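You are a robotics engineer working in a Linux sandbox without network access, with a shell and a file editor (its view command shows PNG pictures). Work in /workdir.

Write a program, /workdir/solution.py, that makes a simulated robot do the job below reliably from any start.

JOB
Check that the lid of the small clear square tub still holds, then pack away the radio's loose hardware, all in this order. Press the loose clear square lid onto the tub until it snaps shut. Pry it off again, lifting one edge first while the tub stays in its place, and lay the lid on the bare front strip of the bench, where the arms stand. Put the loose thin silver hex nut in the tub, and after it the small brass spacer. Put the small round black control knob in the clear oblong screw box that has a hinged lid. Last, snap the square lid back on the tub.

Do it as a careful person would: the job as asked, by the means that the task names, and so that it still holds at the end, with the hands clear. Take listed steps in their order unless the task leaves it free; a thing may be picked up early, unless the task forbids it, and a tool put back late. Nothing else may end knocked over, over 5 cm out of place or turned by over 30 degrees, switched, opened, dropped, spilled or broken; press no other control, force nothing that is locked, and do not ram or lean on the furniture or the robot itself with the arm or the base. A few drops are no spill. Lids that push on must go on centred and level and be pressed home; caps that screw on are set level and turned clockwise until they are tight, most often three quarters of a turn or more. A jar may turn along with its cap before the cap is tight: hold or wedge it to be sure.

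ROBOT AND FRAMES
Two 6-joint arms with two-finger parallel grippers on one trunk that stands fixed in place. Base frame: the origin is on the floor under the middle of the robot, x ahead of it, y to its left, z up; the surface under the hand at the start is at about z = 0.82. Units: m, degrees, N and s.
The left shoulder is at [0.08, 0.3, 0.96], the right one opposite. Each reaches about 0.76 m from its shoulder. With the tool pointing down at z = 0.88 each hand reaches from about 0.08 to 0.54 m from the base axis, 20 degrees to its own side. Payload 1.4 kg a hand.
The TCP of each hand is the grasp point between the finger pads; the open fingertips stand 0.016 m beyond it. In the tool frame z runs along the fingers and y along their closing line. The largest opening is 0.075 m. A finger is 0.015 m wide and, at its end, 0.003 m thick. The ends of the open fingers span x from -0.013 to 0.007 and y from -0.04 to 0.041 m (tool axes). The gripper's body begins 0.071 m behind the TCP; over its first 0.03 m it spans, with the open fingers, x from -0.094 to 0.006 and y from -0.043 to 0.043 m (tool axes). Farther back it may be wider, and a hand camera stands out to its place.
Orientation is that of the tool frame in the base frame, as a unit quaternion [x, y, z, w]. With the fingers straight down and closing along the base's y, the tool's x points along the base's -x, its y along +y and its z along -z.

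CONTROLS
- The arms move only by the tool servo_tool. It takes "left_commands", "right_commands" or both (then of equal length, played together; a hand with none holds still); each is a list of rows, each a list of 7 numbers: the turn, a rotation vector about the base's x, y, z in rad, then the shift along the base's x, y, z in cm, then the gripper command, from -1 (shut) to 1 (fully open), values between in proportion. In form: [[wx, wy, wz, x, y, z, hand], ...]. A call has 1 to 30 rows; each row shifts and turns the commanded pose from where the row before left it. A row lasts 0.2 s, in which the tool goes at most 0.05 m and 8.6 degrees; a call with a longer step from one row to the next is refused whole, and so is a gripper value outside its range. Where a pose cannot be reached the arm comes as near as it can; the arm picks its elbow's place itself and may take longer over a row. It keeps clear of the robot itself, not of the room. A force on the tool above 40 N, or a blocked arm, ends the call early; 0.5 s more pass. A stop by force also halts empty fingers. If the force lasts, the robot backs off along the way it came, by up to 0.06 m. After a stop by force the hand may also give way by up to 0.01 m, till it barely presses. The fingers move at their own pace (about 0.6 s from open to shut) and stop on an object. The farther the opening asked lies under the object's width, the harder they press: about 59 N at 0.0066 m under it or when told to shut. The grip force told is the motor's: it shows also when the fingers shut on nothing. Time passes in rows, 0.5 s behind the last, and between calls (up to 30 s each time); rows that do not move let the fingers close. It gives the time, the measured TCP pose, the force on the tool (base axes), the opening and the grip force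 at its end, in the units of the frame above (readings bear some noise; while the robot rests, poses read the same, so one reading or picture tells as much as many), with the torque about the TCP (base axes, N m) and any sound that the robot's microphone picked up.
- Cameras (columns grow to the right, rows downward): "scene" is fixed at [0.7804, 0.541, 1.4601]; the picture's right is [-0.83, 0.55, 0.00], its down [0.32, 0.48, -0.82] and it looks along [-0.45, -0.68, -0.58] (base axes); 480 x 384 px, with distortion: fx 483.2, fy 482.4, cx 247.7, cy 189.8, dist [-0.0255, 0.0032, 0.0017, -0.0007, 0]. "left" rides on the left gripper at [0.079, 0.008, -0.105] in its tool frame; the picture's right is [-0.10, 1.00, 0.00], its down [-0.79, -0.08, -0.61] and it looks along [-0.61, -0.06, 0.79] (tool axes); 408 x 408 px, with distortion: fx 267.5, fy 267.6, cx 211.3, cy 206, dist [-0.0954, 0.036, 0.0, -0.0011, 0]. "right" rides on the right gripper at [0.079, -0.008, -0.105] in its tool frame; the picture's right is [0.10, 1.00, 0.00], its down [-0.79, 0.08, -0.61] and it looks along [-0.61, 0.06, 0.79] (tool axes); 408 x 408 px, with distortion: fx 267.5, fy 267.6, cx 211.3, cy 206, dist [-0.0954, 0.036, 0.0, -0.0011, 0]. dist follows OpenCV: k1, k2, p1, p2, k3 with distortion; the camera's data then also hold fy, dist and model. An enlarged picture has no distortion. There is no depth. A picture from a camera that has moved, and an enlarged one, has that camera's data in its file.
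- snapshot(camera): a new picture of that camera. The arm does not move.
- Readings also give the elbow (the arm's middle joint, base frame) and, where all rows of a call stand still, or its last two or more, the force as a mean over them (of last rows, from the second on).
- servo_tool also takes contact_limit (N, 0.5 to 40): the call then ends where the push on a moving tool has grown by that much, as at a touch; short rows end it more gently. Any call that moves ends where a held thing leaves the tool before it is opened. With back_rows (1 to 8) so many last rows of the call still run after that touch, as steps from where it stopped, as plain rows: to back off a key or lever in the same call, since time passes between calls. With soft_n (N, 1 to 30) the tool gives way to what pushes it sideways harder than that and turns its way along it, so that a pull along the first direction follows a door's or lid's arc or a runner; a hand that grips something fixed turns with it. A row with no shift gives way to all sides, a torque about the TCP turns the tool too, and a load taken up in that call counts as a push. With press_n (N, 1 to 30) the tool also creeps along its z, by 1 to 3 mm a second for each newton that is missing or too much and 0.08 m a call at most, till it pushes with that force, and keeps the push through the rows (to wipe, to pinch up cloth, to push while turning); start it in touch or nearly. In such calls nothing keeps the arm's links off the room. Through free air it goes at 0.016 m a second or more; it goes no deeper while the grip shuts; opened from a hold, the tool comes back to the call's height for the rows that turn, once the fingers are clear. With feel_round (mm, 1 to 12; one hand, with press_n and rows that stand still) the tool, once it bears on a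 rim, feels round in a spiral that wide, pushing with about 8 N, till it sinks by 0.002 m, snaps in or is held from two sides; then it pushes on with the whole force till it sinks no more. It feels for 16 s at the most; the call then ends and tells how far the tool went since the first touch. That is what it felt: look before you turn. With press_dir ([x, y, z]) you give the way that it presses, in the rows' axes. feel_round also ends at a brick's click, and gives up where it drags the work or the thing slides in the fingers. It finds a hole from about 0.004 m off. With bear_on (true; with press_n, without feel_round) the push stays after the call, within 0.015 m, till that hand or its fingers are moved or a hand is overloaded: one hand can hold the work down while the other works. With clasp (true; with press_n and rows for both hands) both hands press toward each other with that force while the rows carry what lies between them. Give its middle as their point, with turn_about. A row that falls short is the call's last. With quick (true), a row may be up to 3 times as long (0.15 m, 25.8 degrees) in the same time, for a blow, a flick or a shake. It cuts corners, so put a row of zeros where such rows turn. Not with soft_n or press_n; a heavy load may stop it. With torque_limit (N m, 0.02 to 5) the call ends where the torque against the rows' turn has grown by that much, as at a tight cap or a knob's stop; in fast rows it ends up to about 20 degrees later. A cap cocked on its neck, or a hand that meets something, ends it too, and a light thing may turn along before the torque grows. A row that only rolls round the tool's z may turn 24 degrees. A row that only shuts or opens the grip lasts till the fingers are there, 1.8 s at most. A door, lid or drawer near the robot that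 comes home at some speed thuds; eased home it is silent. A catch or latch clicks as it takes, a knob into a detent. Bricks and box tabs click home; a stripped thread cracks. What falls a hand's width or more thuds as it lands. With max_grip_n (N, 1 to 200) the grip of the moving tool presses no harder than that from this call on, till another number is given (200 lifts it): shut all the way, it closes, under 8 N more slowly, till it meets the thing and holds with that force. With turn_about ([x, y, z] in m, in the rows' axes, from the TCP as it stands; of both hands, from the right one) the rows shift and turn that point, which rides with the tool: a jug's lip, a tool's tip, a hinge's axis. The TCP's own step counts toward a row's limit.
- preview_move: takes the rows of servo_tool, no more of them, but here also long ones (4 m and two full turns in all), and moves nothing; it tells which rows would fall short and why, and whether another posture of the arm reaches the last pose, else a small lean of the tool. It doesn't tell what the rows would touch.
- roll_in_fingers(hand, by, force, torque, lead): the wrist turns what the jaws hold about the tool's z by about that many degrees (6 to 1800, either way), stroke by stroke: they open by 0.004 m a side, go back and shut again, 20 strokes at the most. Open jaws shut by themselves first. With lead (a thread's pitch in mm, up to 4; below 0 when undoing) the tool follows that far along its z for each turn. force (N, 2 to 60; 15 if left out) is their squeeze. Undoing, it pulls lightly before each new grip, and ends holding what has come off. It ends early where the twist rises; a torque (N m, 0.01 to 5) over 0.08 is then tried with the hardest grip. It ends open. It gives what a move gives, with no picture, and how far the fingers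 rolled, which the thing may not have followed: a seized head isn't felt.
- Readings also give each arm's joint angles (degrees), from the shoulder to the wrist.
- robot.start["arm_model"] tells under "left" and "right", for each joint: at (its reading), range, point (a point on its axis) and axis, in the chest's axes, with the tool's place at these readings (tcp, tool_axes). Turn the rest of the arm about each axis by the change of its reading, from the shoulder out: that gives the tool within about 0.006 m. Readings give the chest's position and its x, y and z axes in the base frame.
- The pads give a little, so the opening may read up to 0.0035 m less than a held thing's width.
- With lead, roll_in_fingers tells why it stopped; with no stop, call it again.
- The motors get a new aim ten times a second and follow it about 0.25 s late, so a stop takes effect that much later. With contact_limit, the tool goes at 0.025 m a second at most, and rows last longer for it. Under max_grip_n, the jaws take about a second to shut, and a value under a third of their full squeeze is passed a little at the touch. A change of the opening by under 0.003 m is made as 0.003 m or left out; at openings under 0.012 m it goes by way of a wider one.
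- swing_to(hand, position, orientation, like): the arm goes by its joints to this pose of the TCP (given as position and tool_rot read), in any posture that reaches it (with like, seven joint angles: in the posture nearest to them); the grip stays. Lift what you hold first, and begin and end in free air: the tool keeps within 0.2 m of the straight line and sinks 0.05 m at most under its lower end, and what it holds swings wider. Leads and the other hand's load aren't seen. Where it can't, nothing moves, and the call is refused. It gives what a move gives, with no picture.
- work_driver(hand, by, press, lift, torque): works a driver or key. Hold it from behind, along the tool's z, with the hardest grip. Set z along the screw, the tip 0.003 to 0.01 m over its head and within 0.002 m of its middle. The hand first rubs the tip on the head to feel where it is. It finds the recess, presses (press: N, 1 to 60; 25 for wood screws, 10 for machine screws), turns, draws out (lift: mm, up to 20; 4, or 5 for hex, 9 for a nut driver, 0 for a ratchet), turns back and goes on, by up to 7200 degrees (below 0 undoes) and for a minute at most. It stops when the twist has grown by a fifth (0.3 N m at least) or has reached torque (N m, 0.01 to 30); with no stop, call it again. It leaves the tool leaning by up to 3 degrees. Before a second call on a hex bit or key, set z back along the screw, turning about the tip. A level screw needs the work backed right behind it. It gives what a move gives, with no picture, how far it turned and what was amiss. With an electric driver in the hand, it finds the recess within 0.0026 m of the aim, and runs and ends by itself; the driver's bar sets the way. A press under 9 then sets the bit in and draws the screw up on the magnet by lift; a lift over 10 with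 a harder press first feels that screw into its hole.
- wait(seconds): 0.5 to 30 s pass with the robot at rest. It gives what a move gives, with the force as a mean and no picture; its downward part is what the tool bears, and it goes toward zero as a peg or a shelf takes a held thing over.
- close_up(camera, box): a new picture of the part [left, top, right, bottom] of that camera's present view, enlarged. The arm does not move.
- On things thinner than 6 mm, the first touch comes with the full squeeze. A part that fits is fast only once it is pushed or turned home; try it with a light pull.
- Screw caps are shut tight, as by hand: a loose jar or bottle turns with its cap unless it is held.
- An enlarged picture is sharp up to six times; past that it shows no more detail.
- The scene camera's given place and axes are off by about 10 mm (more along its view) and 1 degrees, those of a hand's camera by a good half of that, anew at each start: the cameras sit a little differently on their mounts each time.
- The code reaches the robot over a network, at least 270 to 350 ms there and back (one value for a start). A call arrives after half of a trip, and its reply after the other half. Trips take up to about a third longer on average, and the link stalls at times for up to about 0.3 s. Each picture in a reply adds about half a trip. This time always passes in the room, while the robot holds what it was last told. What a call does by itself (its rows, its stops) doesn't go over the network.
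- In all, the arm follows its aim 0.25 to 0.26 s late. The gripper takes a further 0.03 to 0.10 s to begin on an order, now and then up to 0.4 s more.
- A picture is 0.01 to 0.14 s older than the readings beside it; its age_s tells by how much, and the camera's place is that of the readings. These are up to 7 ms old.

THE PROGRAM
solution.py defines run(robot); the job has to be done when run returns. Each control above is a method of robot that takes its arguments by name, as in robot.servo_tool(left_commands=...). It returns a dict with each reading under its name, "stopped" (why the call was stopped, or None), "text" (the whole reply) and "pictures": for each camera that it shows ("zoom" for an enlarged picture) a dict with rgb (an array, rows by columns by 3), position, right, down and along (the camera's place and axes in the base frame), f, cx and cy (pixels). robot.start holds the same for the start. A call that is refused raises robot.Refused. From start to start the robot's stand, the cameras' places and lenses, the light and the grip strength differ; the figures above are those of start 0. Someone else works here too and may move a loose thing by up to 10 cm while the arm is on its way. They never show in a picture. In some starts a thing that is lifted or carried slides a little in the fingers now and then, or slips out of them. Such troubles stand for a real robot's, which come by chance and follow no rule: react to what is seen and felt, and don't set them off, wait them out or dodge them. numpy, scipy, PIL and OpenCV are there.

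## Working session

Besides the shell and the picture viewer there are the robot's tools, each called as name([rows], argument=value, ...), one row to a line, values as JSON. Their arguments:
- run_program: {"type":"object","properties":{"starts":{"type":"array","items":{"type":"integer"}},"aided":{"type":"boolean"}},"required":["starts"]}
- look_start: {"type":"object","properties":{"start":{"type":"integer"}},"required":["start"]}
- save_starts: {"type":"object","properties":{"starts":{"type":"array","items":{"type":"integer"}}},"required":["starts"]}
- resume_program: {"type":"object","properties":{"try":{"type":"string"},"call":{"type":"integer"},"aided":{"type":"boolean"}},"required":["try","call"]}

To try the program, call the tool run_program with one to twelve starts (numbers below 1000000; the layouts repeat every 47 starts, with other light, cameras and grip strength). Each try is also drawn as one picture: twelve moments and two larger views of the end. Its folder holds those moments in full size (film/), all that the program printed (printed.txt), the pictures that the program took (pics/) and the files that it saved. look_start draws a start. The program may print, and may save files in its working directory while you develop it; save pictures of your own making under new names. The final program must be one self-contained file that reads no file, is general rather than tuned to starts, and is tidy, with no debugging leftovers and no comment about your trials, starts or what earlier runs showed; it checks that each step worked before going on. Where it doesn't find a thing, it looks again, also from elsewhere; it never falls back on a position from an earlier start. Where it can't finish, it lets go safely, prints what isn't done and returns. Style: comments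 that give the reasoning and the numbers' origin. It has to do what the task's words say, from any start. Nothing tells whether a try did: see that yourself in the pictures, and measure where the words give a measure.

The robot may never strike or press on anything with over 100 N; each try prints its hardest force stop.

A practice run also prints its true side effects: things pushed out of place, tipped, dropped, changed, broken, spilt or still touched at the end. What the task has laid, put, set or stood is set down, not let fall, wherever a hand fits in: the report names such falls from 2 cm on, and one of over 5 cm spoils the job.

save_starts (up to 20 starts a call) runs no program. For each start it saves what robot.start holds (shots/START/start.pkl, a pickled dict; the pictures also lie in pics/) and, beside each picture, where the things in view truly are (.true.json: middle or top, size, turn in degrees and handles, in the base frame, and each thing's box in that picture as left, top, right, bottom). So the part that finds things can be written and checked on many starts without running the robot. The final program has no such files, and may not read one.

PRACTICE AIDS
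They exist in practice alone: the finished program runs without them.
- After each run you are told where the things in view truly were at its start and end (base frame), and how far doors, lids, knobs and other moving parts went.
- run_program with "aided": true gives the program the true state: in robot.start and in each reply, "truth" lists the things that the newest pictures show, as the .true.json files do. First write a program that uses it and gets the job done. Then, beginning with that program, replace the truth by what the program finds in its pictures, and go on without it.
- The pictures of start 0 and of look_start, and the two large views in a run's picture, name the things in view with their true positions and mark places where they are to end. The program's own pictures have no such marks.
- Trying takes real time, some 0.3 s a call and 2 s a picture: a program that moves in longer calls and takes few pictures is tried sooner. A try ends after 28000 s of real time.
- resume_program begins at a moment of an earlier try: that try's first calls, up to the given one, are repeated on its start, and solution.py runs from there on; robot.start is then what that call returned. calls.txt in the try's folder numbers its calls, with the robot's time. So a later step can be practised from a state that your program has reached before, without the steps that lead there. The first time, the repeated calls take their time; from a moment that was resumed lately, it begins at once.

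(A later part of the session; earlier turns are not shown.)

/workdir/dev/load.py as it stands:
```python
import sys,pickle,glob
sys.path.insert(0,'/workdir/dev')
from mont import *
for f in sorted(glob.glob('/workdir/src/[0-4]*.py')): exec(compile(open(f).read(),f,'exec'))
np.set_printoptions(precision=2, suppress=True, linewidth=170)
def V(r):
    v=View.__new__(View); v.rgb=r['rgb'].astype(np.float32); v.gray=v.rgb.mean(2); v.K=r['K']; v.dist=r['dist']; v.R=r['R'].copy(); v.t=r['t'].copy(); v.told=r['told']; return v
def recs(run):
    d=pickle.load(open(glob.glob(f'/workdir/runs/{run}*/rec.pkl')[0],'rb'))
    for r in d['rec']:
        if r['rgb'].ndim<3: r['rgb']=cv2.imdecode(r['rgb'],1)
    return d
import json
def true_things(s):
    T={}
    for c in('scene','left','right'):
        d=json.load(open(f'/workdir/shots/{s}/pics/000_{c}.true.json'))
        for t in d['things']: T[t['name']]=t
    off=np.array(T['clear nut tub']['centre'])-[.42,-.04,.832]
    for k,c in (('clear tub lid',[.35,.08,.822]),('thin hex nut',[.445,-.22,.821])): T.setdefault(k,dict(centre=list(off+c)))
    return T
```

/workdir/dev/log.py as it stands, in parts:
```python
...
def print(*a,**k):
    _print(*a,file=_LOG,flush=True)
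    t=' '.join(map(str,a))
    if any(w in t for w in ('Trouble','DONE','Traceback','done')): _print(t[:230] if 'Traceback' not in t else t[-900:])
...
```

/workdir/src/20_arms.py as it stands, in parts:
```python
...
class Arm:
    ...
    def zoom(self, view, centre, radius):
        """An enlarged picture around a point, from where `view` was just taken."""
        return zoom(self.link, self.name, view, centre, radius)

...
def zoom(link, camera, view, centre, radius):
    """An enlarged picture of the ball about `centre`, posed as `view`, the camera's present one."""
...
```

run_program(starts=[1001,1002,1003,1004,1005,1006])

```text
start 1001: the program ran to its end; ended at 484 s after 260 calls; force stops 0; side effects: none; picture: runs/040_start1001/film.png
truly, at the start (base frame, m): clear nut tub middle [0.42, -0.04, 0.832], turned -90.0 degrees; thin hex nut middle [0.445, -0.22, 0.821], turned -90.0 degrees; brass spacer middle [0.465, 0.08, 0.823], turned -90.0 degrees; spare control knob middle [0.54, 0.14, 0.827], turned -90.0 degrees; clear screw box middle [0.723, -0.014, 0.834], turned -72.0 degrees; tester's sliding jaw middle [0.584, 0.286, 0.842], slid to -0.0 (shut 0.0, open 0.006); black AA cell middle [0.555, 0.41, 0.829], turned 2.0 degrees; cell tester middle [0.599, 0.32, 0.833], turned -90.0 degrees; purple AA cell middle [0.555, 0.43, 0.829], turned 0.0 degrees; orange AA cell middle [0.555, 0.45, 0.829], turned -2.0 degrees; clear tub lid middle [0.35, 0.08, 0.822], turned -90.0 degrees; blue cell tray middle [0.555, 0.46, 0.827], turned -90.0 degrees; battery pack middle [0.605, -0.207, 0.829], turned -89.0 degrees; back cover middle [0.61, -0.216, 0.824], turned -89.0 degrees; red AA cell middle [0.555, 0.47, 0.829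], turned 2.0 degrees; white battery wire middle [0.582, -0.134, 0.842]
truly, at the end (base frame, m): clear nut tub middle [0.422, -0.047, 0.832], turned -89.0 degrees; thin hex nut middle [0.408, -0.052, 0.822], turned -118.0 degrees; brass spacer middle [0.428, -0.039, 0.824], turned 0.0 degrees; spare control knob middle [0.718, 0.011, 0.832], turned -38.0 degrees; clear screw box middle [0.723, -0.013, 0.834], turned -72.0 degrees; black AA cell middle [0.555, 0.41, 0.829], turned 2.0 degrees; purple AA cell middle [0.555, 0.43, 0.829], turned 0.0 degrees; orange AA cell middle [0.555, 0.45, 0.829], turned -2.0 degrees; blue cell tray middle [0.555, 0.46, 0.827], turned -90.0 degrees; red AA cell middle [0.555, 0.47, 0.829], turned 2.0 degrees; blue AA cell middle [0.555, 0.49, 0.829], turned 0.0 degrees; tester's sliding jaw middle [0.584, 0.286, 0.842], slid to -0.0 (shut 0.0, open 0.006); green AA cell middle [0.555, 0.51, 0.829], turned -2.0 degrees; cell tester middle [0.599, 0.32, 0.833], turned -90.0 degrees; clear tub lid middle [0.422, -0.047, 0.843], turned -179.0 degrees; battery pack middle [0.605, -0.207, 0.829], turned -89.0 degrees
truly, parts that move: tester's sliding jaw slides from 0 (shut) to 6 (open) mm: -0 at the start, -0 to -0 on the way, -0 at the end; clear screw box lid turns from 0 (shut) to 175 (open) degrees: 95 at the start, 95 to 95 on the way, 95 at the end
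All done.

start 1002: the program ran to its end; ended at 460 s after 238 calls; force stops 0; side effects: none; picture: runs/040_start1002/film.png
truly, at the start (base frame, m): clear nut tub middle [0.37, -0.09, 0.832], turned -90.0 degrees; thin hex nut middle [0.395, -0.27, 0.821], turned -90.0 degrees; brass spacer middle [0.415, 0.03, 0.823], turned -90.0 degrees; spare control knob middle [0.49, 0.09, 0.827], turned -90.0 degrees; clear screw box middle [0.673, -0.064, 0.834], turned -72.0 degrees; black AA cell middle [0.505, 0.36, 0.829], turned 2.0 degrees; tester's sliding jaw middle [0.534, 0.236, 0.842], slid to -0.0 (shut 0.0, open 0.006); orange AA cell middle [0.505, 0.4, 0.829], turned -2.0 degrees; cell tester middle [0.549, 0.27, 0.833], turned -90.0 degrees; blue cell tray middle [0.505, 0.41, 0.827], turned -90.0 degrees; red AA cell middle [0.505, 0.42, 0.829], turned 2.0 degrees; battery pack middle [0.555, -0.257, 0.829], turned -89.0 degrees; back cover middle [0.56, -0.266, 0.824], turned -89.0 degrees; blue AA cell middle [0.505, 0.44, 0.829], turned 0.0 degrees; green AA cell middle [0.505, 0.46, 0.829], turned -2.0 degrees; precision screwdriver middle [0.635, -0.366, 0.825], turned -131.0 degrees
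truly, at the end (base frame, m): clear nut tub middle [0.37, -0.093, 0.832], turned -92.0 degrees; thin hex nut middle [0.356, -0.095, 0.822], turned -121.0 degrees; brass spacer middle [0.377, -0.081, 0.824], turned -91.0 degrees; spare control knob middle [0.67, -0.066, 0.83], turned -32.0 degrees; clear screw box middle [0.673, -0.063, 0.834], turned -72.0 degrees; tester's sliding jaw middle [0.534, 0.236, 0.842], slid to -0.0 (shut 0.0, open 0.006); cell tester middle [0.549, 0.27, 0.833], turned -90.0 degrees; clear tub lid middle [0.37, -0.093, 0.843], turned -92.0 degrees; battery pack middle [0.555, -0.257, 0.829], turned -89.0 degrees; back cover middle [0.56, -0.266, 0.824], turned -89.0 degrees; precision screwdriver middle [0.635, -0.366, 0.825], turned -131.0 degrees; small hex driver middle [0.643, -0.422, 0.826], turned -154.0 degrees; green filter board middle [0.55, -0.58, 0.826], turned -82.0 degrees; open radio middle [0.56, -0.094, 0.845], turned -90.0 degrees; silicone work mat middle [0.618, -0.158, 0.822], turned -87.0 degrees; silver hex key middle [0.653, -0.207, 0.822], turned 71.0 degrees
truly, parts that move: tester's sliding jaw slides from 0 (shut) to 6 (open) mm: -0 at the start, -0 to -0 on the way, -0 at the end; scale's tare key slides from 0 (shut) to 2 (open) mm: -0 at the start, -0 to -0 on the way, -0 at the end; clear screw box lid turns from 0 (shut) to 175 (open) degrees: 95 at the start, 95 to 95 on the way, 95 at the end
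All done.

start 1003: the program ran to its end; ended at 516 s after 285 calls; force stops 0; side effects: none; picture: runs/040_start1003/film.png
truly, at the start (base frame, m): clear nut tub middle [0.42, -0.09, 0.832], turned -90.0 degrees; thin hex nut middle [0.445, -0.27, 0.821], turned -90.0 degrees; brass spacer middle [0.465, 0.03, 0.823], turned -90.0 degrees; spare control knob middle [0.54, 0.09, 0.827], turned -90.0 degrees; clear screw box middle [0.723, -0.064, 0.834], turned -72.0 degrees; black AA cell middle [0.555, 0.36, 0.829], turned 2.0 degrees; purple AA cell middle [0.555, 0.38, 0.829], turned 0.0 degrees; orange AA cell middle [0.555, 0.4, 0.829], turned -2.0 degrees; tester's sliding jaw middle [0.584, 0.236, 0.842], slid to -0.0 (shut 0.0, open 0.006); blue cell tray middle [0.555, 0.41, 0.827], turned -90.0 degrees; red AA cell middle [0.555, 0.42, 0.829], turned 2.0 degrees; cell tester middle [0.599, 0.27, 0.833], turned -90.0 degrees; blue AA cell middle [0.555, 0.44, 0.829], turned 0.0 degrees; battery pack middle [0.605, -0.257, 0.829], turned -89.0 degrees; back cover middle [0.61, -0.266, 0.824], turned -89.0 degrees; white battery wire middle [0.582, -0.184, 0.842]
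truly, at the end (base frame, m): clear nut tub middle [0.424, -0.093, 0.832], turned -97.0 degrees; thin hex nut middle [0.41, -0.097, 0.822], turned -121.0 degrees; brass spacer middle [0.429, -0.084, 0.824], turned -95.0 degrees; spare control knob middle [0.726, -0.032, 0.83], turned 9.0 degrees; clear screw box middle [0.723, -0.063, 0.834], turned -72.0 degrees; black AA cell middle [0.555, 0.36, 0.829], turned 2.0 degrees; purple AA cell middle [0.555, 0.38, 0.829], turned 0.0 degrees; orange AA cell middle [0.555, 0.4, 0.829], turned -2.0 degrees; red AA cell middle [0.555, 0.42, 0.829], turned 2.0 degrees; blue cell tray middle [0.555, 0.41, 0.827], turned -90.0 degrees; blue AA cell middle [0.555, 0.44, 0.829], turned 0.0 degrees; green AA cell middle [0.555, 0.46, 0.829], turned -2.0 degrees; clear tub lid middle [0.424, -0.093, 0.843], turned 174.0 degrees; tester's sliding jaw middle [0.584, 0.236, 0.842], slid to -0.0 (shut 0.0, open 0.006); cell tester middle [0.599, 0.27, 0.833], turned -90.0 degrees; battery pack middle [0.605, -0.257, 0.829], turned -89.0 degrees
truly, parts that move: tester's sliding jaw slides from 0 (shut) to 6 (open) mm: -0 at the start, -0 to -0 on the way, -0 at the end; scale's tare key slides from 0 (shut) to 2 (open) mm: -0 at the start, -0 to -0 on the way, -0 at the end; clear screw box lid turns from 0 (shut) to 175 (open) degrees: 95 at the start, 94.9 to 95 on the way, 94.9 at the end
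All done.

start 1004: the program ran to its end; ended at 468 s after 259 calls; force stops 0; side effects: none; picture: runs/040_start1004/film.png
truly, at the start (base frame, m): clear nut tub middle [0.42, 0.01, 0.832], turned -90.0 degrees; thin hex nut middle [0.445, -0.17, 0.821], turned -90.0 degrees; brass spacer middle [0.465, 0.13, 0.823], turned -90.0 degrees; spare control knob middle [0.54, 0.19, 0.827], turned -90.0 degrees; clear screw box middle [0.723, 0.036, 0.834], turned -72.0 degrees; clear tub lid middle [0.35, 0.13, 0.822], turned -90.0 degrees; tester's sliding jaw middle [0.584, 0.336, 0.842], slid to -0.0 (shut 0.0, open 0.006); cell tester middle [0.599, 0.37, 0.833], turned -90.0 degrees; black AA cell middle [0.555, 0.46, 0.829], turned 2.0 degrees; purple AA cell middle [0.555, 0.48, 0.829], turned 0.0 degrees; orange AA cell middle [0.555, 0.5, 0.829], turned -2.0 degrees; back cover middle [0.61, -0.166, 0.824], turned -89.0 degrees; battery pack middle [0.605, -0.157, 0.829], turned -89.0 degrees; blue cell tray middle [0.555, 0.51, 0.827], turned -90.0 degrees; red AA cell middle [0.555, 0.52, 0.829], turned 2.0 degrees; green filter board middle [0.6, -0.48, 0.826], turned -82.0 degrees
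truly, at the end (base frame, m): clear nut tub middle [0.423, 0.009, 0.832], turned -94.0 degrees; thin hex nut middle [0.412, 0.006, 0.822], turned -122.0 degrees; brass spacer middle [0.426, 0.021, 0.824], turned -93.0 degrees; spare control knob middle [0.723, 0.033, 0.83], turned -49.0 degrees; clear screw box middle [0.723, 0.037, 0.834], turned -72.0 degrees; black AA cell middle [0.555, 0.46, 0.829], turned 2.0 degrees; tester's sliding jaw middle [0.584, 0.336, 0.842], slid to -0.0 (shut 0.0, open 0.006); purple AA cell middle [0.555, 0.48, 0.829], turned 0.0 degrees; orange AA cell middle [0.555, 0.5, 0.829], turned -2.0 degrees; blue cell tray middle [0.555, 0.51, 0.827], turned -90.0 degrees; cell tester middle [0.599, 0.37, 0.833], turned -90.0 degrees; red AA cell middle [0.555, 0.52, 0.829], turned 2.0 degrees; blue AA cell middle [0.555, 0.54, 0.829], turned 0.0 degrees; green AA cell middle [0.555, 0.56, 0.829], turned -2.0 degrees; green filter board middle [0.6, -0.48, 0.826], turned -82.0 degrees; steel dish middle [0.55, -0.585, 0.834], turned -90.0 degrees
truly, parts that move: tester's sliding jaw slides from 0 (shut) to 6 (open) mm: -0 at the start, -0 to -0 on the way, -0 at the end; clear screw box lid turns from 0 (shut) to 175 (open) degrees: 95 at the start, 95 to 95 on the way, 95 at the end
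All done.

start 1005: the program ran to its end; ended at 468 s after 249 calls; force stops 0; side effects: none; picture: runs/040_start1005/film.png
truly, at the start (base frame, m): clear nut tub middle [0.47, -0.04, 0.832], turned -90.0 degrees; thin hex nut middle [0.495, -0.22, 0.821], turned -90.0 degrees; brass spacer middle [0.515, 0.08, 0.823], turned -90.0 degrees; spare control knob middle [0.59, 0.14, 0.827], turned -90.0 degrees; clear screw box middle [0.773, -0.014, 0.834], turned -72.0 degrees; clear tub lid middle [0.4, 0.08, 0.822], turned -90.0 degrees; tester's sliding jaw middle [0.634, 0.286, 0.842], slid to -0.0 (shut 0.0, open 0.006); black AA cell middle [0.605, 0.41, 0.829], turned 2.0 degrees; purple AA cell middle [0.605, 0.43, 0.829], turned 0.0 degrees; cell tester middle [0.649, 0.32, 0.833], turned -90.0 degrees; orange AA cell middle [0.605, 0.45, 0.829], turned -2.0 degrees; blue cell tray middle [0.605, 0.46, 0.827], turned -90.0 degrees; red AA cell middle [0.605, 0.47, 0.829], turned 2.0 degrees; battery pack middle [0.655, -0.207, 0.829], turned -89.0 degrees; back cover middle [0.66, -0.216, 0.824], turned -89.0 degrees; blue AA cell middle [0.605, 0.49, 0.829], turned 0.0 degrees
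truly, at the end (base frame, m): clear nut tub middle [0.472, -0.042, 0.832], turned -92.0 degrees; thin hex nut middle [0.46, -0.047, 0.822], turned -121.0 degrees; brass spacer middle [0.473, -0.038, 0.824], turned 165.0 degrees; spare control knob middle [0.77, 0.014, 0.831], turned 35.0 degrees; clear screw box middle [0.773, -0.013, 0.834], turned -72.0 degrees; black AA cell middle [0.605, 0.41, 0.829], turned 2.0 degrees; purple AA cell middle [0.605, 0.43, 0.829], turned 0.0 degrees; orange AA cell middle [0.605, 0.45, 0.829], turned -2.0 degrees; blue cell tray middle [0.605, 0.46, 0.827], turned -90.0 degrees; red AA cell middle [0.605, 0.47, 0.829], turned 2.0 degrees; blue AA cell middle [0.605, 0.49, 0.829], turned 0.0 degrees; tester's sliding jaw middle [0.634, 0.286, 0.842], slid to -0.0 (shut 0.0, open 0.006); green AA cell middle [0.605, 0.51, 0.829], turned -2.0 degrees; cell tester middle [0.649, 0.32, 0.833], turned -90.0 degrees; clear tub lid middle [0.472, -0.042, 0.843], turned -92.0 degrees; battery pack middle [0.655, -0.207, 0.829], turned -89.0 degrees
truly, parts that move: tester's sliding jaw slides from 0 (shut) to 6 (open) mm: -0 at the start, -0 to -0 on the way, -0 at the end; clear screw box lid turns from 0 (shut) to 175 (open) degrees: 95 at the start, 95 to 95 on the way, 95 at the end
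All done.

start 1006: the program ran to its end; ended at 468 s after 249 calls; force stops 0; side effects: none; picture: runs/040_start1006/film.png
truly, at the start (base frame, m): clear nut tub middle [0.42, -0.04, 0.832], turned -90.0 degrees; thin hex nut middle [0.445, -0.22, 0.821], turned -90.0 degrees; brass spacer middle [0.465, 0.08, 0.823], turned -90.0 degrees; spare control knob middle [0.54, 0.14, 0.827], turned -90.0 degrees; clear screw box middle [0.723, -0.014, 0.834], turned -72.0 degrees; tester's sliding jaw middle [0.584, 0.286, 0.842], slid to -0.0 (shut 0.0, open 0.006); black AA cell middle [0.555, 0.41, 0.829], turned 2.0 degrees; cell tester middle [0.599, 0.32, 0.833], turned -90.0 degrees; purple AA cell middle [0.555, 0.43, 0.829], turned 0.0 degrees; orange AA cell middle [0.555, 0.45, 0.829], turned -2.0 degrees; clear tub lid middle [0.35, 0.08, 0.822], turned -90.0 degrees; blue cell tray middle [0.555, 0.46, 0.827], turned -90.0 degrees; battery pack middle [0.605, -0.207, 0.829], turned -89.0 degrees; back cover middle [0.61, -0.216, 0.824], turned -89.0 degrees; red AA cell middle [0.555, 0.47, 0.829], turned 2.0 degrees; blue AA cell middle [0.555, 0.49, 0.829], turned 0.0 degrees
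truly, at the end (base frame, m): clear nut tub middle [0.424, -0.043, 0.832], turned -90.0 degrees; thin hex nut middle [0.412, -0.039, 0.822], turned -119.0 degrees; brass spacer middle [0.432, -0.05, 0.824], turned 0.0 degrees; spare control knob middle [0.734, -0.03, 0.831], turned 5.0 degrees; clear screw box middle [0.723, -0.013, 0.834], turned -72.0 degrees; black AA cell middle [0.555, 0.41, 0.829], turned 2.0 degrees; purple AA cell middle [0.555, 0.43, 0.829], turned 0.0 degrees; orange AA cell middle [0.555, 0.45, 0.829], turned -2.0 degrees; blue cell tray middle [0.555, 0.46, 0.827], turned -90.0 degrees; red AA cell middle [0.555, 0.47, 0.829], turned 2.0 degrees; blue AA cell middle [0.555, 0.49, 0.829], turned 0.0 degrees; tester's sliding jaw middle [0.584, 0.286, 0.842], slid to -0.0 (shut 0.0, open 0.006); green AA cell middle [0.555, 0.51, 0.829], turned -2.0 degrees; cell tester middle [0.599, 0.32, 0.833], turned -90.0 degrees; clear tub lid middle [0.424, -0.043, 0.843], turned 180.0 degrees; battery pack middle [0.605, -0.207, 0.829], turned -89.0 degrees
truly, parts that move: tester's sliding jaw slides from 0 (shut) to 6 (open) mm: -0 at the start, -0 to -0 on the way, -0 at the end; clear screw box lid turns from 0 (shut) to 175 (open) degrees: 95 at the start, 95 to 95 on the way, 95 at the end
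All done.
```

View /workdir/runs/040_start1001/film.png

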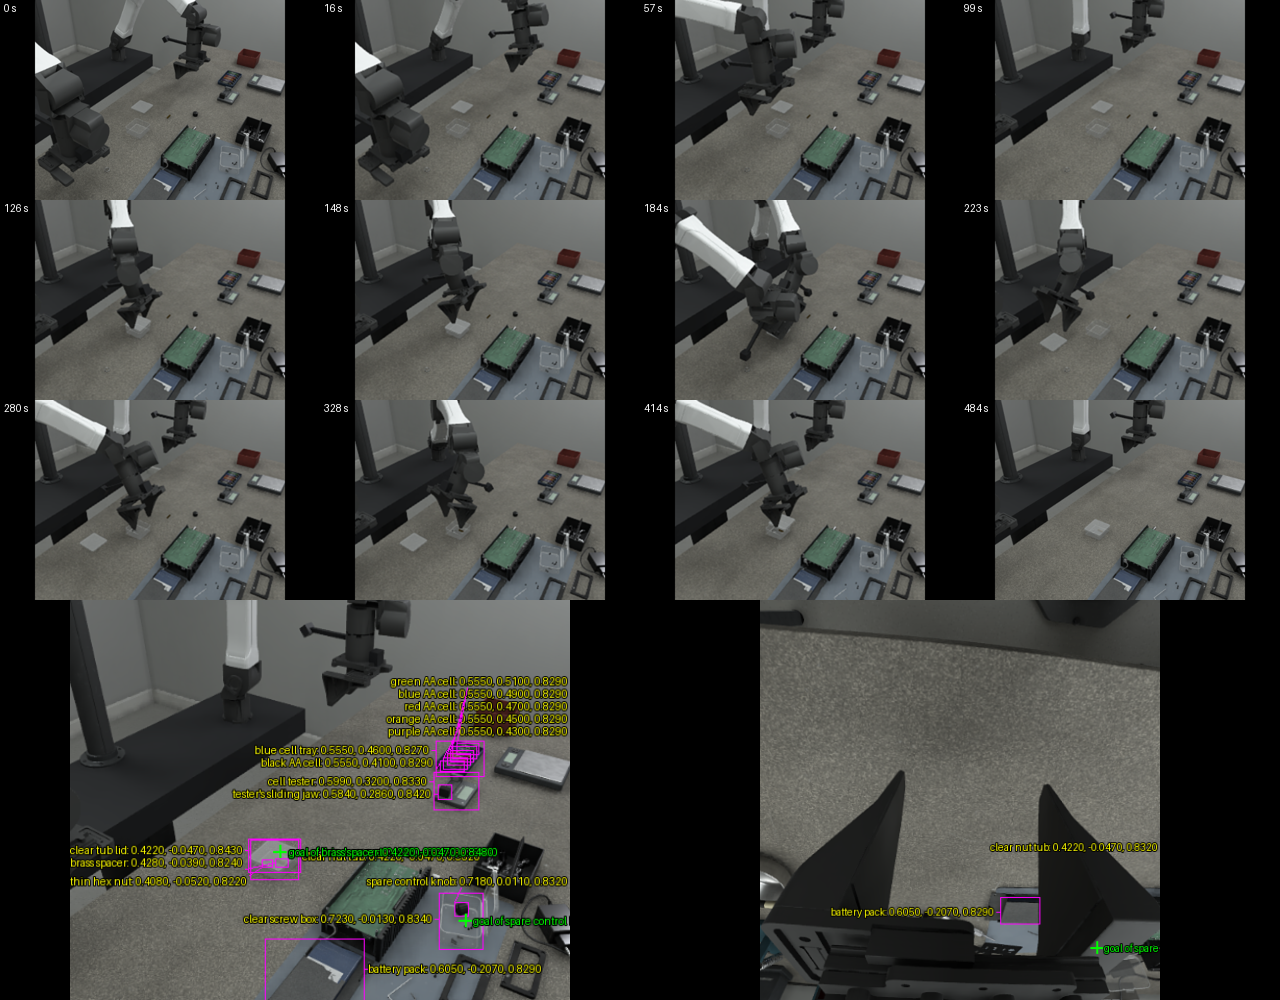

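```bash
cd /workdir && ls runs/040_start1001 runs/040_start1001/film; ls runs/040_start1001/pics | wc -l; ls runs/040_start1001/pics | tail -5; sed -n '1,6p;100,108p' runs/040_start1001/calls.txt | cut -c1-220; grep -c . runs/040_start1001/calls.txt; cat dev/see.py
```

```text
runs/040_start1001:
calls.txt
film
film.png
pics
printed.txt
solution.py

runs/040_start1001/film:
00_0s.png
01_16s.png
02_57s.png
03_99s.png
04_126s.png
05_148s.png
06_184s.png
07_223s.png
08_280s.png
09_328s.png
10_414s.png
11_484s.png
148
276_zoom.png
292_right.json
292_right.png
293_zoom.json
293_zoom.png
1 1.1 s servo_tool
2 2.8 s servo_tool
3 3.1 s snapshot
4 3.5 s close_up
5 4.0 s snapshot
6 5.8 s servo_tool
100 191.9 s servo_tool
101 194.0 s servo_tool
102 195.4 s servo_tool
103 197.5 s servo_tool
104 199.6 s servo_tool
105 201.2 s servo_tool
106 205.1 s servo_tool
107 207.2 s servo_tool
108 208.7 s servo_tool
260
exec(open('/workdir/dev/load.py').read())
import re
R=recs(sys.argv[1])['rec']; lo,hi=int(sys.argv[2]),int(sys.argv[3]); cols=int(sys.argv[4]) if len(sys.argv)>4 else 5
R=[r for r in R if lo<=int(re.match(r'\d+',r['tag'])[0])<=hi and (len(sys.argv)<6 or sys.argv[5] in r['tag'])]
save('/workdir/m0.png',mont([r['rgb'] for r in R],cols,min(1500//cols,480),[r['tag'] for r in R])); print(len(R))
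```

```bash
cd /workdir && cat > dev/sheet.py <<'EOF'
import sys,glob,cv2,numpy as np,os
rows=[]
for d in sorted(sum((glob.glob(f'/workdir/runs/{a}*') for a in sys.argv[1:]),[])):
    f=sorted(glob.glob(d+'/film/*.png')); ims=[]
    for k in (5,6,7,9,11):
        im=cv2.imread(f[k]); h,w=im.shape[:2]
        im=cv2.resize(im[int(h*.38):int(h*.95),int(w*.1):int(w*.95)],(330,177),interpolation=cv2.INTER_AREA)
        im=np.clip(im*1.35,0,255).astype(np.uint8)
        cv2.putText(im,d.split('start')[1]+' '+os.path.basename(f[k])[3:-4],(3,13),0,.45,(0,255,255),1); ims.append(im)
    rows.append(np.hstack(ims))
cv2.imwrite('/workdir/m0.png',np.vstack(rows))
EOF
python3 dev/sheet.py 040; python3 -c "
import cv2;print(cv2.imread('/workdir/runs/040_start1001/film/11_484s.png').shape)"
```

```text
(400, 640, 3)
```

View /workdir/m0.png

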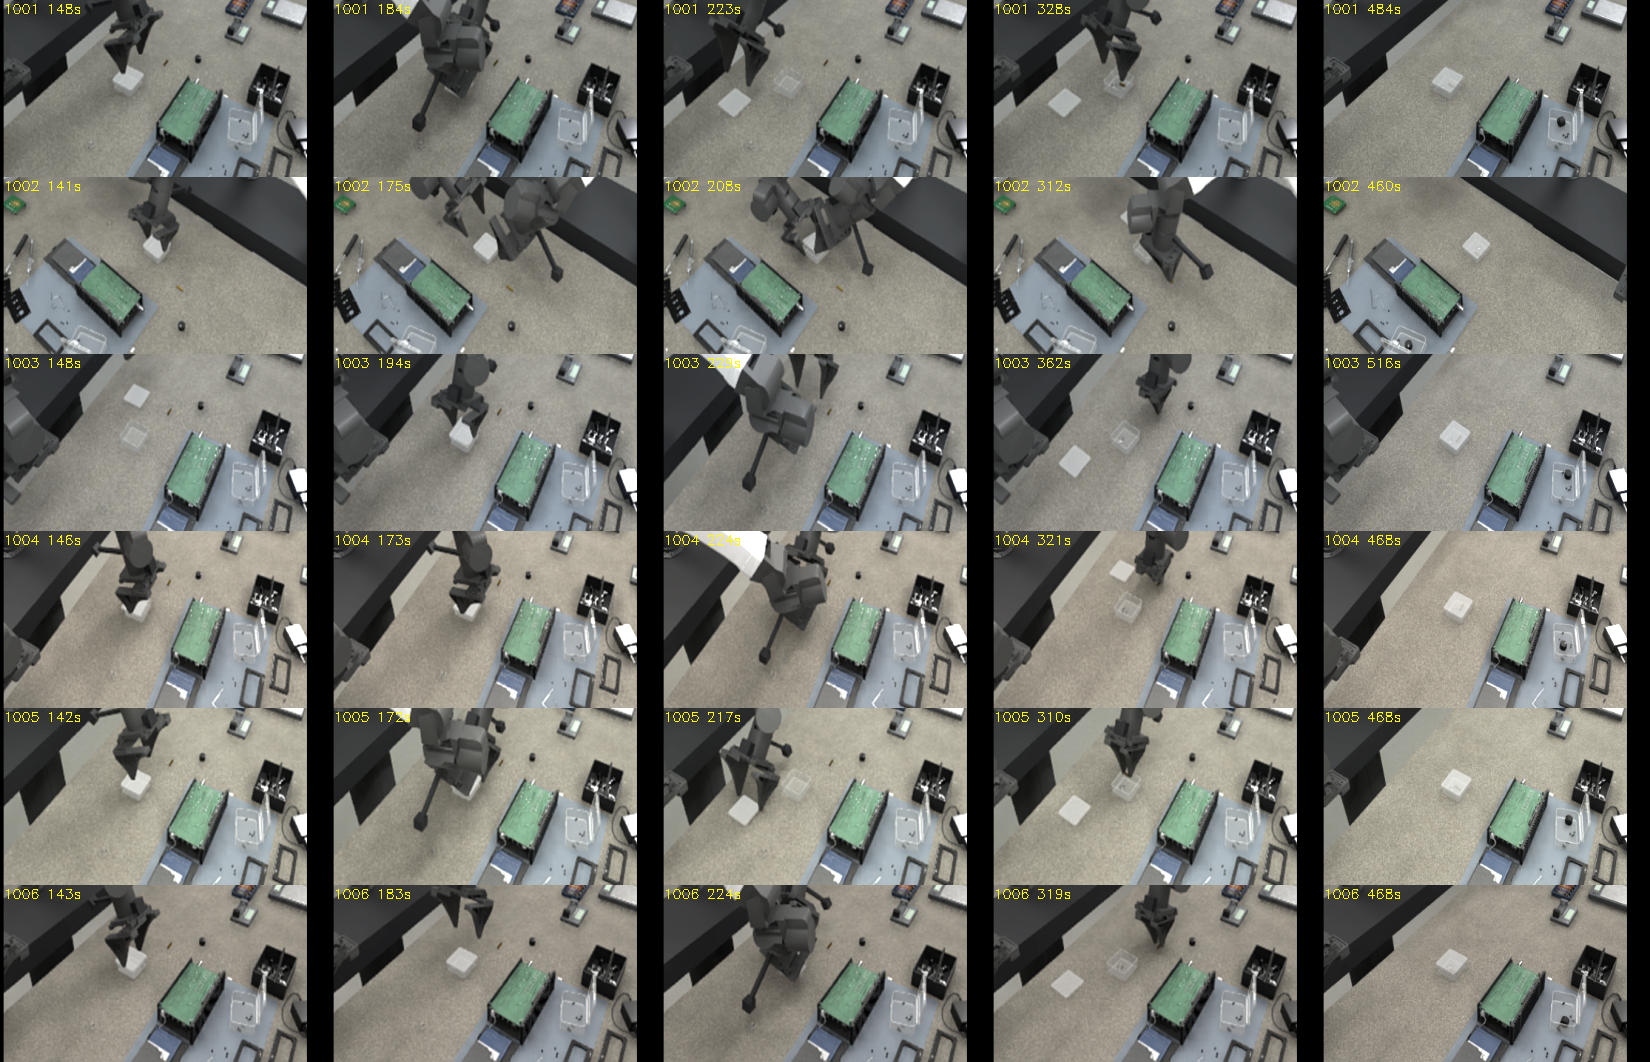

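run_program(starts=[20417,33333,48151,72006,90210,123456])

```text
start 20417: the program ran to its end; ended at 439 s after 236 calls; force stops 0; side effects: none; picture: runs/041_start20417/film.png
truly, at the start (base frame, m): clear nut tub middle [0.42, -0.04, 0.832], turned -90.0 degrees; thin hex nut middle [0.445, -0.22, 0.821], turned -90.0 degrees; brass spacer middle [0.465, 0.08, 0.823], turned -90.0 degrees; spare control knob middle [0.54, 0.14, 0.827], turned -90.0 degrees; clear screw box middle [0.723, -0.014, 0.834], turned -72.0 degrees; tester's sliding jaw middle [0.584, 0.286, 0.842], slid to -0.0 (shut 0.0, open 0.006); black AA cell middle [0.555, 0.41, 0.829], turned 2.0 degrees; cell tester middle [0.599, 0.32, 0.833], turned -90.0 degrees; purple AA cell middle [0.555, 0.43, 0.829], turned 0.0 degrees; orange AA cell middle [0.555, 0.45, 0.829], turned -2.0 degrees; blue cell tray middle [0.555, 0.46, 0.827], turned -90.0 degrees; clear tub lid middle [0.35, 0.08, 0.822], turned -90.0 degrees; battery pack middle [0.605, -0.207, 0.829], turned -89.0 degrees; back cover middle [0.61, -0.216, 0.824], turned -89.0 degrees; red AA cell middle [0.555, 0.47, 0.829], turned 2.0 degrees; white battery wire middle [0.582, -0.134, 0.842]
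truly, at the end (base frame, m): clear nut tub middle [0.422, -0.038, 0.832], turned -93.0 degrees; thin hex nut middle [0.413, -0.035, 0.822], turned -121.0 degrees; brass spacer middle [0.428, -0.045, 0.824], turned -92.0 degrees; spare control knob middle [0.724, -0.007, 0.83], turned -162.0 degrees; clear screw box middle [0.723, -0.014, 0.834], turned -72.0 degrees; black AA cell middle [0.555, 0.41, 0.829], turned 2.0 degrees; purple AA cell middle [0.555, 0.43, 0.829], turned 0.0 degrees; orange AA cell middle [0.555, 0.45, 0.829], turned -2.0 degrees; blue cell tray middle [0.555, 0.46, 0.827], turned -90.0 degrees; red AA cell middle [0.555, 0.47, 0.829], turned 2.0 degrees; blue AA cell middle [0.555, 0.49, 0.829], turned 0.0 degrees; tester's sliding jaw middle [0.584, 0.286, 0.842], slid to -0.0 (shut 0.0, open 0.006); green AA cell middle [0.555, 0.51, 0.829], turned -2.0 degrees; cell tester middle [0.599, 0.32, 0.833], turned -90.0 degrees; clear tub lid middle [0.422, -0.038, 0.843], turned -93.0 degrees; battery pack middle [0.605, -0.207, 0.829], turned -89.0 degrees
truly, parts that move: tester's sliding jaw slides from 0 (shut) to 6 (open) mm: -0 at the start, -0 to -0 on the way, -0 at the end; clear screw box lid turns from 0 (shut) to 175 (open) degrees: 95 at the start, 95 to 95 on the way, 95 at the end
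All done.

start 33333: the program ran to its end; ended at 491 s after 261 calls; force stops 0; side effects: none; picture: runs/041_start33333/film.png
truly, at the start (base frame, m): clear nut tub middle [0.37, -0.09, 0.832], turned -90.0 degrees; thin hex nut middle [0.395, -0.27, 0.821], turned -90.0 degrees; brass spacer middle [0.415, 0.03, 0.823], turned -90.0 degrees; spare control knob middle [0.49, 0.09, 0.827], turned -90.0 degrees; clear screw box middle [0.673, -0.064, 0.834], turned -72.0 degrees; black AA cell middle [0.505, 0.36, 0.829], turned 2.0 degrees; tester's sliding jaw middle [0.534, 0.236, 0.842], slid to -0.0 (shut 0.0, open 0.006); cell tester middle [0.549, 0.27, 0.833], turned -90.0 degrees; blue cell tray middle [0.505, 0.41, 0.827], turned -90.0 degrees; red AA cell middle [0.505, 0.42, 0.829], turned 2.0 degrees; battery pack middle [0.555, -0.257, 0.829], turned -89.0 degrees; back cover middle [0.56, -0.266, 0.824], turned -89.0 degrees; blue AA cell middle [0.505, 0.44, 0.829], turned 0.0 degrees; green AA cell middle [0.505, 0.46, 0.829], turned -2.0 degrees; precision screwdriver middle [0.635, -0.366, 0.825], turned -131.0 degrees; open radio middle [0.56, -0.094, 0.845], turned -90.0 degrees
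truly, at the end (base frame, m): clear nut tub middle [0.373, -0.093, 0.832], turned -93.0 degrees; thin hex nut middle [0.358, -0.097, 0.822], turned -121.0 degrees; brass spacer middle [0.378, -0.081, 0.824], turned -91.0 degrees; spare control knob middle [0.688, -0.06, 0.832], turned -126.0 degrees; clear screw box middle [0.673, -0.064, 0.834], turned -72.0 degrees; tester's sliding jaw middle [0.534, 0.236, 0.842], slid to -0.0 (shut 0.0, open 0.006); cell tester middle [0.549, 0.27, 0.833], turned -90.0 degrees; clear tub lid middle [0.373, -0.093, 0.843], turned -92.0 degrees; battery pack middle [0.555, -0.257, 0.829], turned -89.0 degrees; back cover middle [0.56, -0.266, 0.824], turned -89.0 degrees; precision screwdriver middle [0.635, -0.366, 0.825], turned -131.0 degrees; small hex driver middle [0.643, -0.422, 0.826], turned -154.0 degrees; green filter board middle [0.55, -0.58, 0.826], turned -82.0 degrees; open radio middle [0.56, -0.094, 0.845], turned -90.0 degrees; silicone work mat middle [0.618, -0.158, 0.822], turned -87.0 degrees; silver hex key middle [0.653, -0.207, 0.822], turned 71.0 degrees
truly, parts that move: tester's sliding jaw slides from 0 (shut) to 6 (open) mm: -0 at the start, -0 to -0 on the way, -0 at the end; scale's tare key slides from 0 (shut) to 2 (open) mm: -0 at the start, -0 to -0 on the way, -0 at the end; clear screw box lid turns from 0 (shut) to 175 (open) degrees: 95 at the start, 95 to 95 on the way, 95 at the end
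All done.

start 48151: the program ran to its end; ended at 478 s after 268 calls; force stops 0; side effects: none; picture: runs/041_start48151/film.png
truly, at the start (base frame, m): clear nut tub middle [0.47, -0.04, 0.832], turned -90.0 degrees; brass spacer middle [0.515, 0.08, 0.823], turned -90.0 degrees; spare control knob middle [0.59, 0.14, 0.827], turned -90.0 degrees; clear screw box middle [0.773, -0.014, 0.834], turned -72.0 degrees; clear tub lid middle [0.4, 0.08, 0.822], turned -90.0 degrees; black AA cell middle [0.605, 0.41, 0.829], turned 2.0 degrees; tester's sliding jaw middle [0.634, 0.286, 0.842], slid to -0.0 (shut 0.0, open 0.006); cell tester middle [0.649, 0.32, 0.833], turned -90.0 degrees; blue cell tray middle [0.605, 0.46, 0.827], turned -90.0 degrees; battery pack middle [0.655, -0.207, 0.829], turned -89.0 degrees; back cover middle [0.66, -0.216, 0.824], turned -89.0 degrees; precision screwdriver middle [0.735, -0.316, 0.825], turned -131.0 degrees; small hex driver middle [0.743, -0.372, 0.826], turned -154.0 degrees; green filter board middle [0.65, -0.53, 0.826], turned -82.0 degrees; open radio middle [0.66, -0.044, 0.845], turned -90.0 degrees; silicone work mat middle [0.718, -0.108, 0.822], turned -87.0 degrees
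truly, at the end (base frame, m): clear nut tub middle [0.466, -0.037, 0.832], turned -90.0 degrees; thin hex nut middle [0.452, -0.042, 0.822], turned -121.0 degrees; brass spacer middle [0.481, -0.035, 0.824], turned -90.0 degrees; spare control knob middle [0.764, -0.002, 0.83], turned 173.0 degrees; clear screw box middle [0.773, -0.013, 0.834], turned -72.0 degrees; black AA cell middle [0.605, 0.41, 0.829], turned 2.0 degrees; blue cell tray middle [0.605, 0.46, 0.827], turned -90.0 degrees; tester's sliding jaw middle [0.634, 0.286, 0.842], slid to -0.0 (shut 0.0, open 0.006); cell tester middle [0.649, 0.32, 0.833], turned -90.0 degrees; clear tub lid middle [0.466, -0.037, 0.843], turned 179.0 degrees; battery pack middle [0.655, -0.207, 0.829], turned -89.0 degrees; back cover middle [0.66, -0.216, 0.824], turned -89.0 degrees; green filter board middle [0.65, -0.53, 0.826], turned -82.0 degrees; steel dish middle [0.6, -0.635, 0.834], turned -90.0 degrees
truly, parts that move: tester's sliding jaw slides from 0 (shut) to 6 (open) mm: -0 at the start, -0 to -0 on the way, -0 at the end; clear screw box lid turns from 0 (shut) to 175 (open) degrees: 95 at the start, 95 to 95 on the way, 95 at the end
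All done.

start 72006: the program ran to its end; ended at 1032 s after 599 calls; force stops 0; side effects: none; picture: runs/041_start72006/film.png
truly, at the start (base frame, m): clear nut tub middle [0.42, 0.01, 0.832], turned -90.0 degrees; thin hex nut middle [0.445, -0.17, 0.821], turned -90.0 degrees; brass spacer middle [0.465, 0.13, 0.823], turned -90.0 degrees; spare control knob middle [0.54, 0.19, 0.827], turned -90.0 degrees; clear screw box middle [0.723, 0.036, 0.834], turned -72.0 degrees; clear tub lid middle [0.35, 0.13, 0.822], turned -90.0 degrees; tester's sliding jaw middle [0.584, 0.336, 0.842], slid to -0.0 (shut 0.0, open 0.006); cell tester middle [0.599, 0.37, 0.833], turned -90.0 degrees; black AA cell middle [0.555, 0.46, 0.829], turned 2.0 degrees; purple AA cell middle [0.555, 0.48, 0.829], turned 0.0 degrees; battery pack middle [0.605, -0.157, 0.829], turned -89.0 degrees; back cover middle [0.61, -0.166, 0.824], turned -89.0 degrees; orange AA cell middle [0.555, 0.5, 0.829], turned -2.0 degrees; blue cell tray middle [0.555, 0.51, 0.827], turned -90.0 degrees; red AA cell middle [0.555, 0.52, 0.829], turned 2.0 degrees; green filter board middle [0.6, -0.48, 0.826], turned -82.0 degrees
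truly, at the end (base frame, m): clear nut tub middle [0.423, 0.007, 0.832], turned -92.0 degrees; thin hex nut middle [0.413, 0.004, 0.822], turned -121.0 degrees; brass spacer middle [0.427, 0.021, 0.824], turned -93.0 degrees; spare control knob middle [0.738, 0.024, 0.832], turned -30.0 degrees; clear screw box middle [0.723, 0.037, 0.834], turned -72.0 degrees; black AA cell middle [0.555, 0.46, 0.829], turned 2.0 degrees; clear tub lid middle [0.332, -0.081, 0.822], turned -95.0 degrees; tester's sliding jaw middle [0.584, 0.336, 0.842], slid to -0.0 (shut 0.0, open 0.006); purple AA cell middle [0.555, 0.48, 0.829], turned 0.0 degrees; orange AA cell middle [0.555, 0.5, 0.829], turned -2.0 degrees; blue cell tray middle [0.555, 0.51, 0.827], turned -90.0 degrees; cell tester middle [0.599, 0.37, 0.833], turned -90.0 degrees; red AA cell middle [0.555, 0.52, 0.829], turned 2.0 degrees; green filter board middle [0.6, -0.48, 0.826], turned -82.0 degrees; steel dish middle [0.55, -0.585, 0.834], turned -90.0 degrees; battery pack middle [0.605, -0.157, 0.829], turned -89.0 degrees
truly, parts that move: tester's sliding jaw slides from 0 (shut) to 6 (open) mm: -0 at the start, -0 to -0 on the way, -0 at the end; clear screw box lid turns from 0 (shut) to 175 (open) degrees: 95 at the start, 95 to 95 on the way, 95 at the end
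Trouble while trying to put the knob in the screw box: the knob is nowhere to be seen.
Trouble while trying to put the knob in the screw box: the knob is nowhere to be seen.
Trouble while trying to put the knob in the screw box: the knob is nowhere to be seen.
Trouble while trying to put the knob in the screw box: the knob is nowhere to be seen.
Not done: put the knob in the screw box; snap the lid back on the tub.

start 90210: the program ran to its end; ended at 449 s after 234 calls; force stops 0; side effects: none; picture: runs/041_start90210/film.png
truly, at the start (base frame, m): clear nut tub middle [0.42, 0.01, 0.832], turned -90.0 degrees; thin hex nut middle [0.445, -0.17, 0.821], turned -90.0 degrees; brass spacer middle [0.465, 0.13, 0.823], turned -90.0 degrees; spare control knob middle [0.54, 0.19, 0.827], turned -90.0 degrees; clear screw box middle [0.723, 0.036, 0.834], turned -72.0 degrees; clear tub lid middle [0.35, 0.13, 0.822], turned -90.0 degrees; tester's sliding jaw middle [0.584, 0.336, 0.842], slid to -0.0 (shut 0.0, open 0.006); cell tester middle [0.599, 0.37, 0.833], turned -90.0 degrees; black AA cell middle [0.555, 0.46, 0.829], turned 2.0 degrees; purple AA cell middle [0.555, 0.48, 0.829], turned 0.0 degrees; orange AA cell middle [0.555, 0.5, 0.829], turned -2.0 degrees; back cover middle [0.61, -0.166, 0.824], turned -89.0 degrees; battery pack middle [0.605, -0.157, 0.829], turned -89.0 degrees; blue cell tray middle [0.555, 0.51, 0.827], turned -90.0 degrees; red AA cell middle [0.555, 0.52, 0.829], turned 2.0 degrees; green filter board middle [0.6, -0.48, 0.826], turned -82.0 degrees
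truly, at the end (base frame, m): clear nut tub middle [0.422, 0.007, 0.832], turned -93.0 degrees; thin hex nut middle [0.411, 0.01, 0.822], turned -122.0 degrees; brass spacer middle [0.424, 0.015, 0.824], turned -91.0 degrees; spare control knob middle [0.737, 0.042, 0.832], turned -104.0 degrees; clear screw box middle [0.723, 0.036, 0.834], turned -72.0 degrees; black AA cell middle [0.555, 0.46, 0.829], turned 2.0 degrees; tester's sliding jaw middle [0.584, 0.336, 0.842], slid to -0.0 (shut 0.0, open 0.006); purple AA cell middle [0.555, 0.48, 0.829], turned 0.0 degrees; orange AA cell middle [0.555, 0.5, 0.829], turned -2.0 degrees; blue cell tray middle [0.555, 0.51, 0.827], turned -90.0 degrees; cell tester middle [0.599, 0.37, 0.833], turned -90.0 degrees; red AA cell middle [0.555, 0.52, 0.829], turned 2.0 degrees; blue AA cell middle [0.555, 0.54, 0.829], turned 0.0 degrees; green AA cell middle [0.555, 0.56, 0.829], turned -2.0 degrees; green filter board middle [0.6, -0.48, 0.826], turned -82.0 degrees; steel dish middle [0.55, -0.585, 0.834], turned -90.0 degrees
truly, parts that move: tester's sliding jaw slides from 0 (shut) to 6 (open) mm: -0 at the start, -0 to -0 on the way, -0 at the end; clear screw box lid turns from 0 (shut) to 175 (open) degrees: 95 at the start, 95 to 95 on the way, 95 at the end
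All done.

start 123456: the program ran to its end; ended at 454 s after 236 calls; force stops 0; side effects: none; picture: runs/041_start123456/film.png
truly, at the start (base frame, m): clear nut tub middle [0.42, -0.04, 0.832], turned -90.0 degrees; thin hex nut middle [0.445, -0.22, 0.821], turned -90.0 degrees; brass spacer middle [0.465, 0.08, 0.823], turned -90.0 degrees; spare control knob middle [0.54, 0.14, 0.827], turned -90.0 degrees; clear screw box middle [0.723, -0.014, 0.834], turned -72.0 degrees; cell tester middle [0.599, 0.32, 0.833], turned -90.0 degrees; clear tub lid middle [0.35, 0.08, 0.822], turned -90.0 degrees; battery pack middle [0.605, -0.207, 0.829], turned -89.0 degrees; blue cell tray middle [0.555, 0.46, 0.827], turned -90.0 degrees; back cover middle [0.61, -0.216, 0.824], turned -89.0 degrees; red AA cell middle [0.555, 0.47, 0.829], turned 2.0 degrees; blue AA cell middle [0.555, 0.49, 0.829], turned 0.0 degrees; precision screwdriver middle [0.685, -0.316, 0.825], turned -131.0 degrees; small hex driver middle [0.693, -0.372, 0.826], turned -154.0 degrees; green filter board middle [0.6, -0.53, 0.826], turned -82.0 degrees; open radio middle [0.61, -0.044, 0.845], turned -90.0 degrees
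truly, at the end (base frame, m): clear nut tub middle [0.423, -0.042, 0.832], turned -93.0 degrees; thin hex nut middle [0.41, -0.047, 0.822], turned -121.0 degrees; brass spacer middle [0.431, -0.036, 0.824], turned -1.0 degrees; spare control knob middle [0.723, -0.006, 0.83], turned -99.0 degrees; clear screw box middle [0.723, -0.014, 0.834], turned -72.0 degrees; tester's sliding jaw middle [0.584, 0.286, 0.842], slid to -0.0 (shut 0.0, open 0.006); cell tester middle [0.599, 0.32, 0.833], turned -90.0 degrees; clear tub lid middle [0.423, -0.042, 0.843], turned -92.0 degrees; battery pack middle [0.605, -0.207, 0.829], turned -89.0 degrees; back cover middle [0.61, -0.216, 0.824], turned -89.0 degrees; green filter board middle [0.6, -0.53, 0.826], turned -82.0 degrees; small hex driver middle [0.693, -0.372, 0.826], turned -154.0 degrees; steel dish middle [0.55, -0.635, 0.834], turned -90.0 degrees; precision screwdriver middle [0.685, -0.316, 0.825], turned -131.0 degrees
truly, parts that move: tester's sliding jaw slides from 0 (shut) to 6 (open) mm: -0 at the start, -0 to -0 on the way, -0 at the end; scale's tare key slides from 0 (shut) to 2 (open) mm: -0 at the start, -0 to -0 on the way, -0 at the end; clear screw box lid turns from 0 (shut) to 175 (open) degrees: 95 at the start, 95 to 95 on the way, 95 at the end
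All done.
```

```bash
cd /workdir && ls runs/041_start72006/pics | grep png | tr '\n' ' ' | cut -c1-1800; echo; python3 - <<'EOF'
import glob,json
for f in sorted(glob.glob('/workdir/runs/041_start72006/pics/*zoom.json'))[:45]:
    j=json.load(open(f)); 
    if j['position'][2]>1.2: print(f[-13:], round(j['f']), round(j['cx']), round(j['cy']), j['position'])
EOF
```

```text
000_left.png 000_right.png 000_scene.png 003_left.png 004_zoom.png 005_left.png 008_left.png 010_left.png 013_left.png 015_left.png 018_left.png 023_right.png 024_zoom.png 025_right.png 027_right.png 030_right.png 032_right.png 034_right.png 037_right.png 042_left.png 043_zoom.png 046_scene.png 047_zoom.png 048_zoom.png 050_zoom.png 051_zoom.png 055_left.png 056_zoom.png 067_left.png 068_zoom.png 071_left.png 072_zoom.png 103_left.png 104_zoom.png 107_left.png 108_zoom.png 110_left.png 112_right.png 113_zoom.png 116_right.png 144_left.png 148_zoom.png 151_zoom.png 155_right.png 156_zoom.png 166_right.png 167_zoom.png 175_right.png 176_zoom.png 177_right.png 178_zoom.png 183_left.png 184_zoom.png 199_left.png 200_zoom.png 208_left.png 209_zoom.png 210_left.png 211_zoom.png 215_left.png 216_zoom.png 225_zoom.png 235_zoom.png 236_zoom.png 237_zoom.png 238_zoom.png 239_zoom.png 240_zoom.png 241_zoom.png 242_zoom.png 243_zoom.png 245_left.png 246_zoom.png 250_right.png 251_zoom.png 254_left.png 255_zoom.png 257_left.png 258_zoom.png 261_right.png 262_zoom.png 265_right.png 266_zoom.png 269_left.png 270_zoom.png 272_left.png 273_zoom.png 276_right.png 277_zoom.png 281_left.png 282_zoom.png 285_right.png 286_zoom.png 288_right.png 289_zoom.png 292_left.png 293_zoom.png 298_right.png 299_zoom.png 302_left.png 303_zoom.png 305_left.png 306_zoom.png 309_right.png 310_zoom.png 312_right.png 313_zoom.png 317_left.png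 318_zoom.png 320_left.png 321_zoom.png 324_right.png 325_zoom.png 328_left.png 329_zoom.png 333_right.png 334_zoom.png 336_right.png 337_zoom.png 341_zoom.png 342_zoom.png 343_zoom.png 344_zoom.png 345_zoom.png 346_zoom.png 347_zoom.png 348_zoom.png 349_zoom.png 351_left.png 352_zoom.png 356_right.png 357_zoom.png 360_left.png 361_zoom.png 363_left.png 364_zoom.png 367

047_zoom.json 1755 291 46 [0.9524, 0.2774, 1.5391]
048_zoom.json 1117 413 -138 [0.9524, 0.2774, 1.5391]
050_zoom.json 1199 655 -96 [0.9524, 0.2774, 1.5391]
051_zoom.json 1037 175 -100 [0.9524, 0.2774, 1.5391]
148_zoom.json 1477 296 220 [0.9524, 0.2774, 1.5391]
151_zoom.json 1477 296 220 [0.9524, 0.2774, 1.5391]
225_zoom.json 1072 386 -116 [0.9524, 0.2774, 1.5391]
235_zoom.json 1980 515 -539 [0.9524, 0.2774, 1.5391]
236_zoom.json 1080 364 -120 [0.9524, 0.2774, 1.5391]
237_zoom.json 1080 364 -120 [0.9524, 0.2774, 1.5391]
238_zoom.json 1425 203 164 [0.9524, 0.2774, 1.5391]
239_zoom.json 1518 471 248 [0.9524, 0.2774, 1.5391]
240_zoom.json 1334 -62 77 [0.9524, 0.2774, 1.5391]
241_zoom.json 1245 327 -34 [0.9524, 0.2774, 1.5391]
242_zoom.json 1335 594 52 [0.9524, 0.2774, 1.5391]
243_zoom.json 1155 60 -120 [0.9524, 0.2774, 1.5391]
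```

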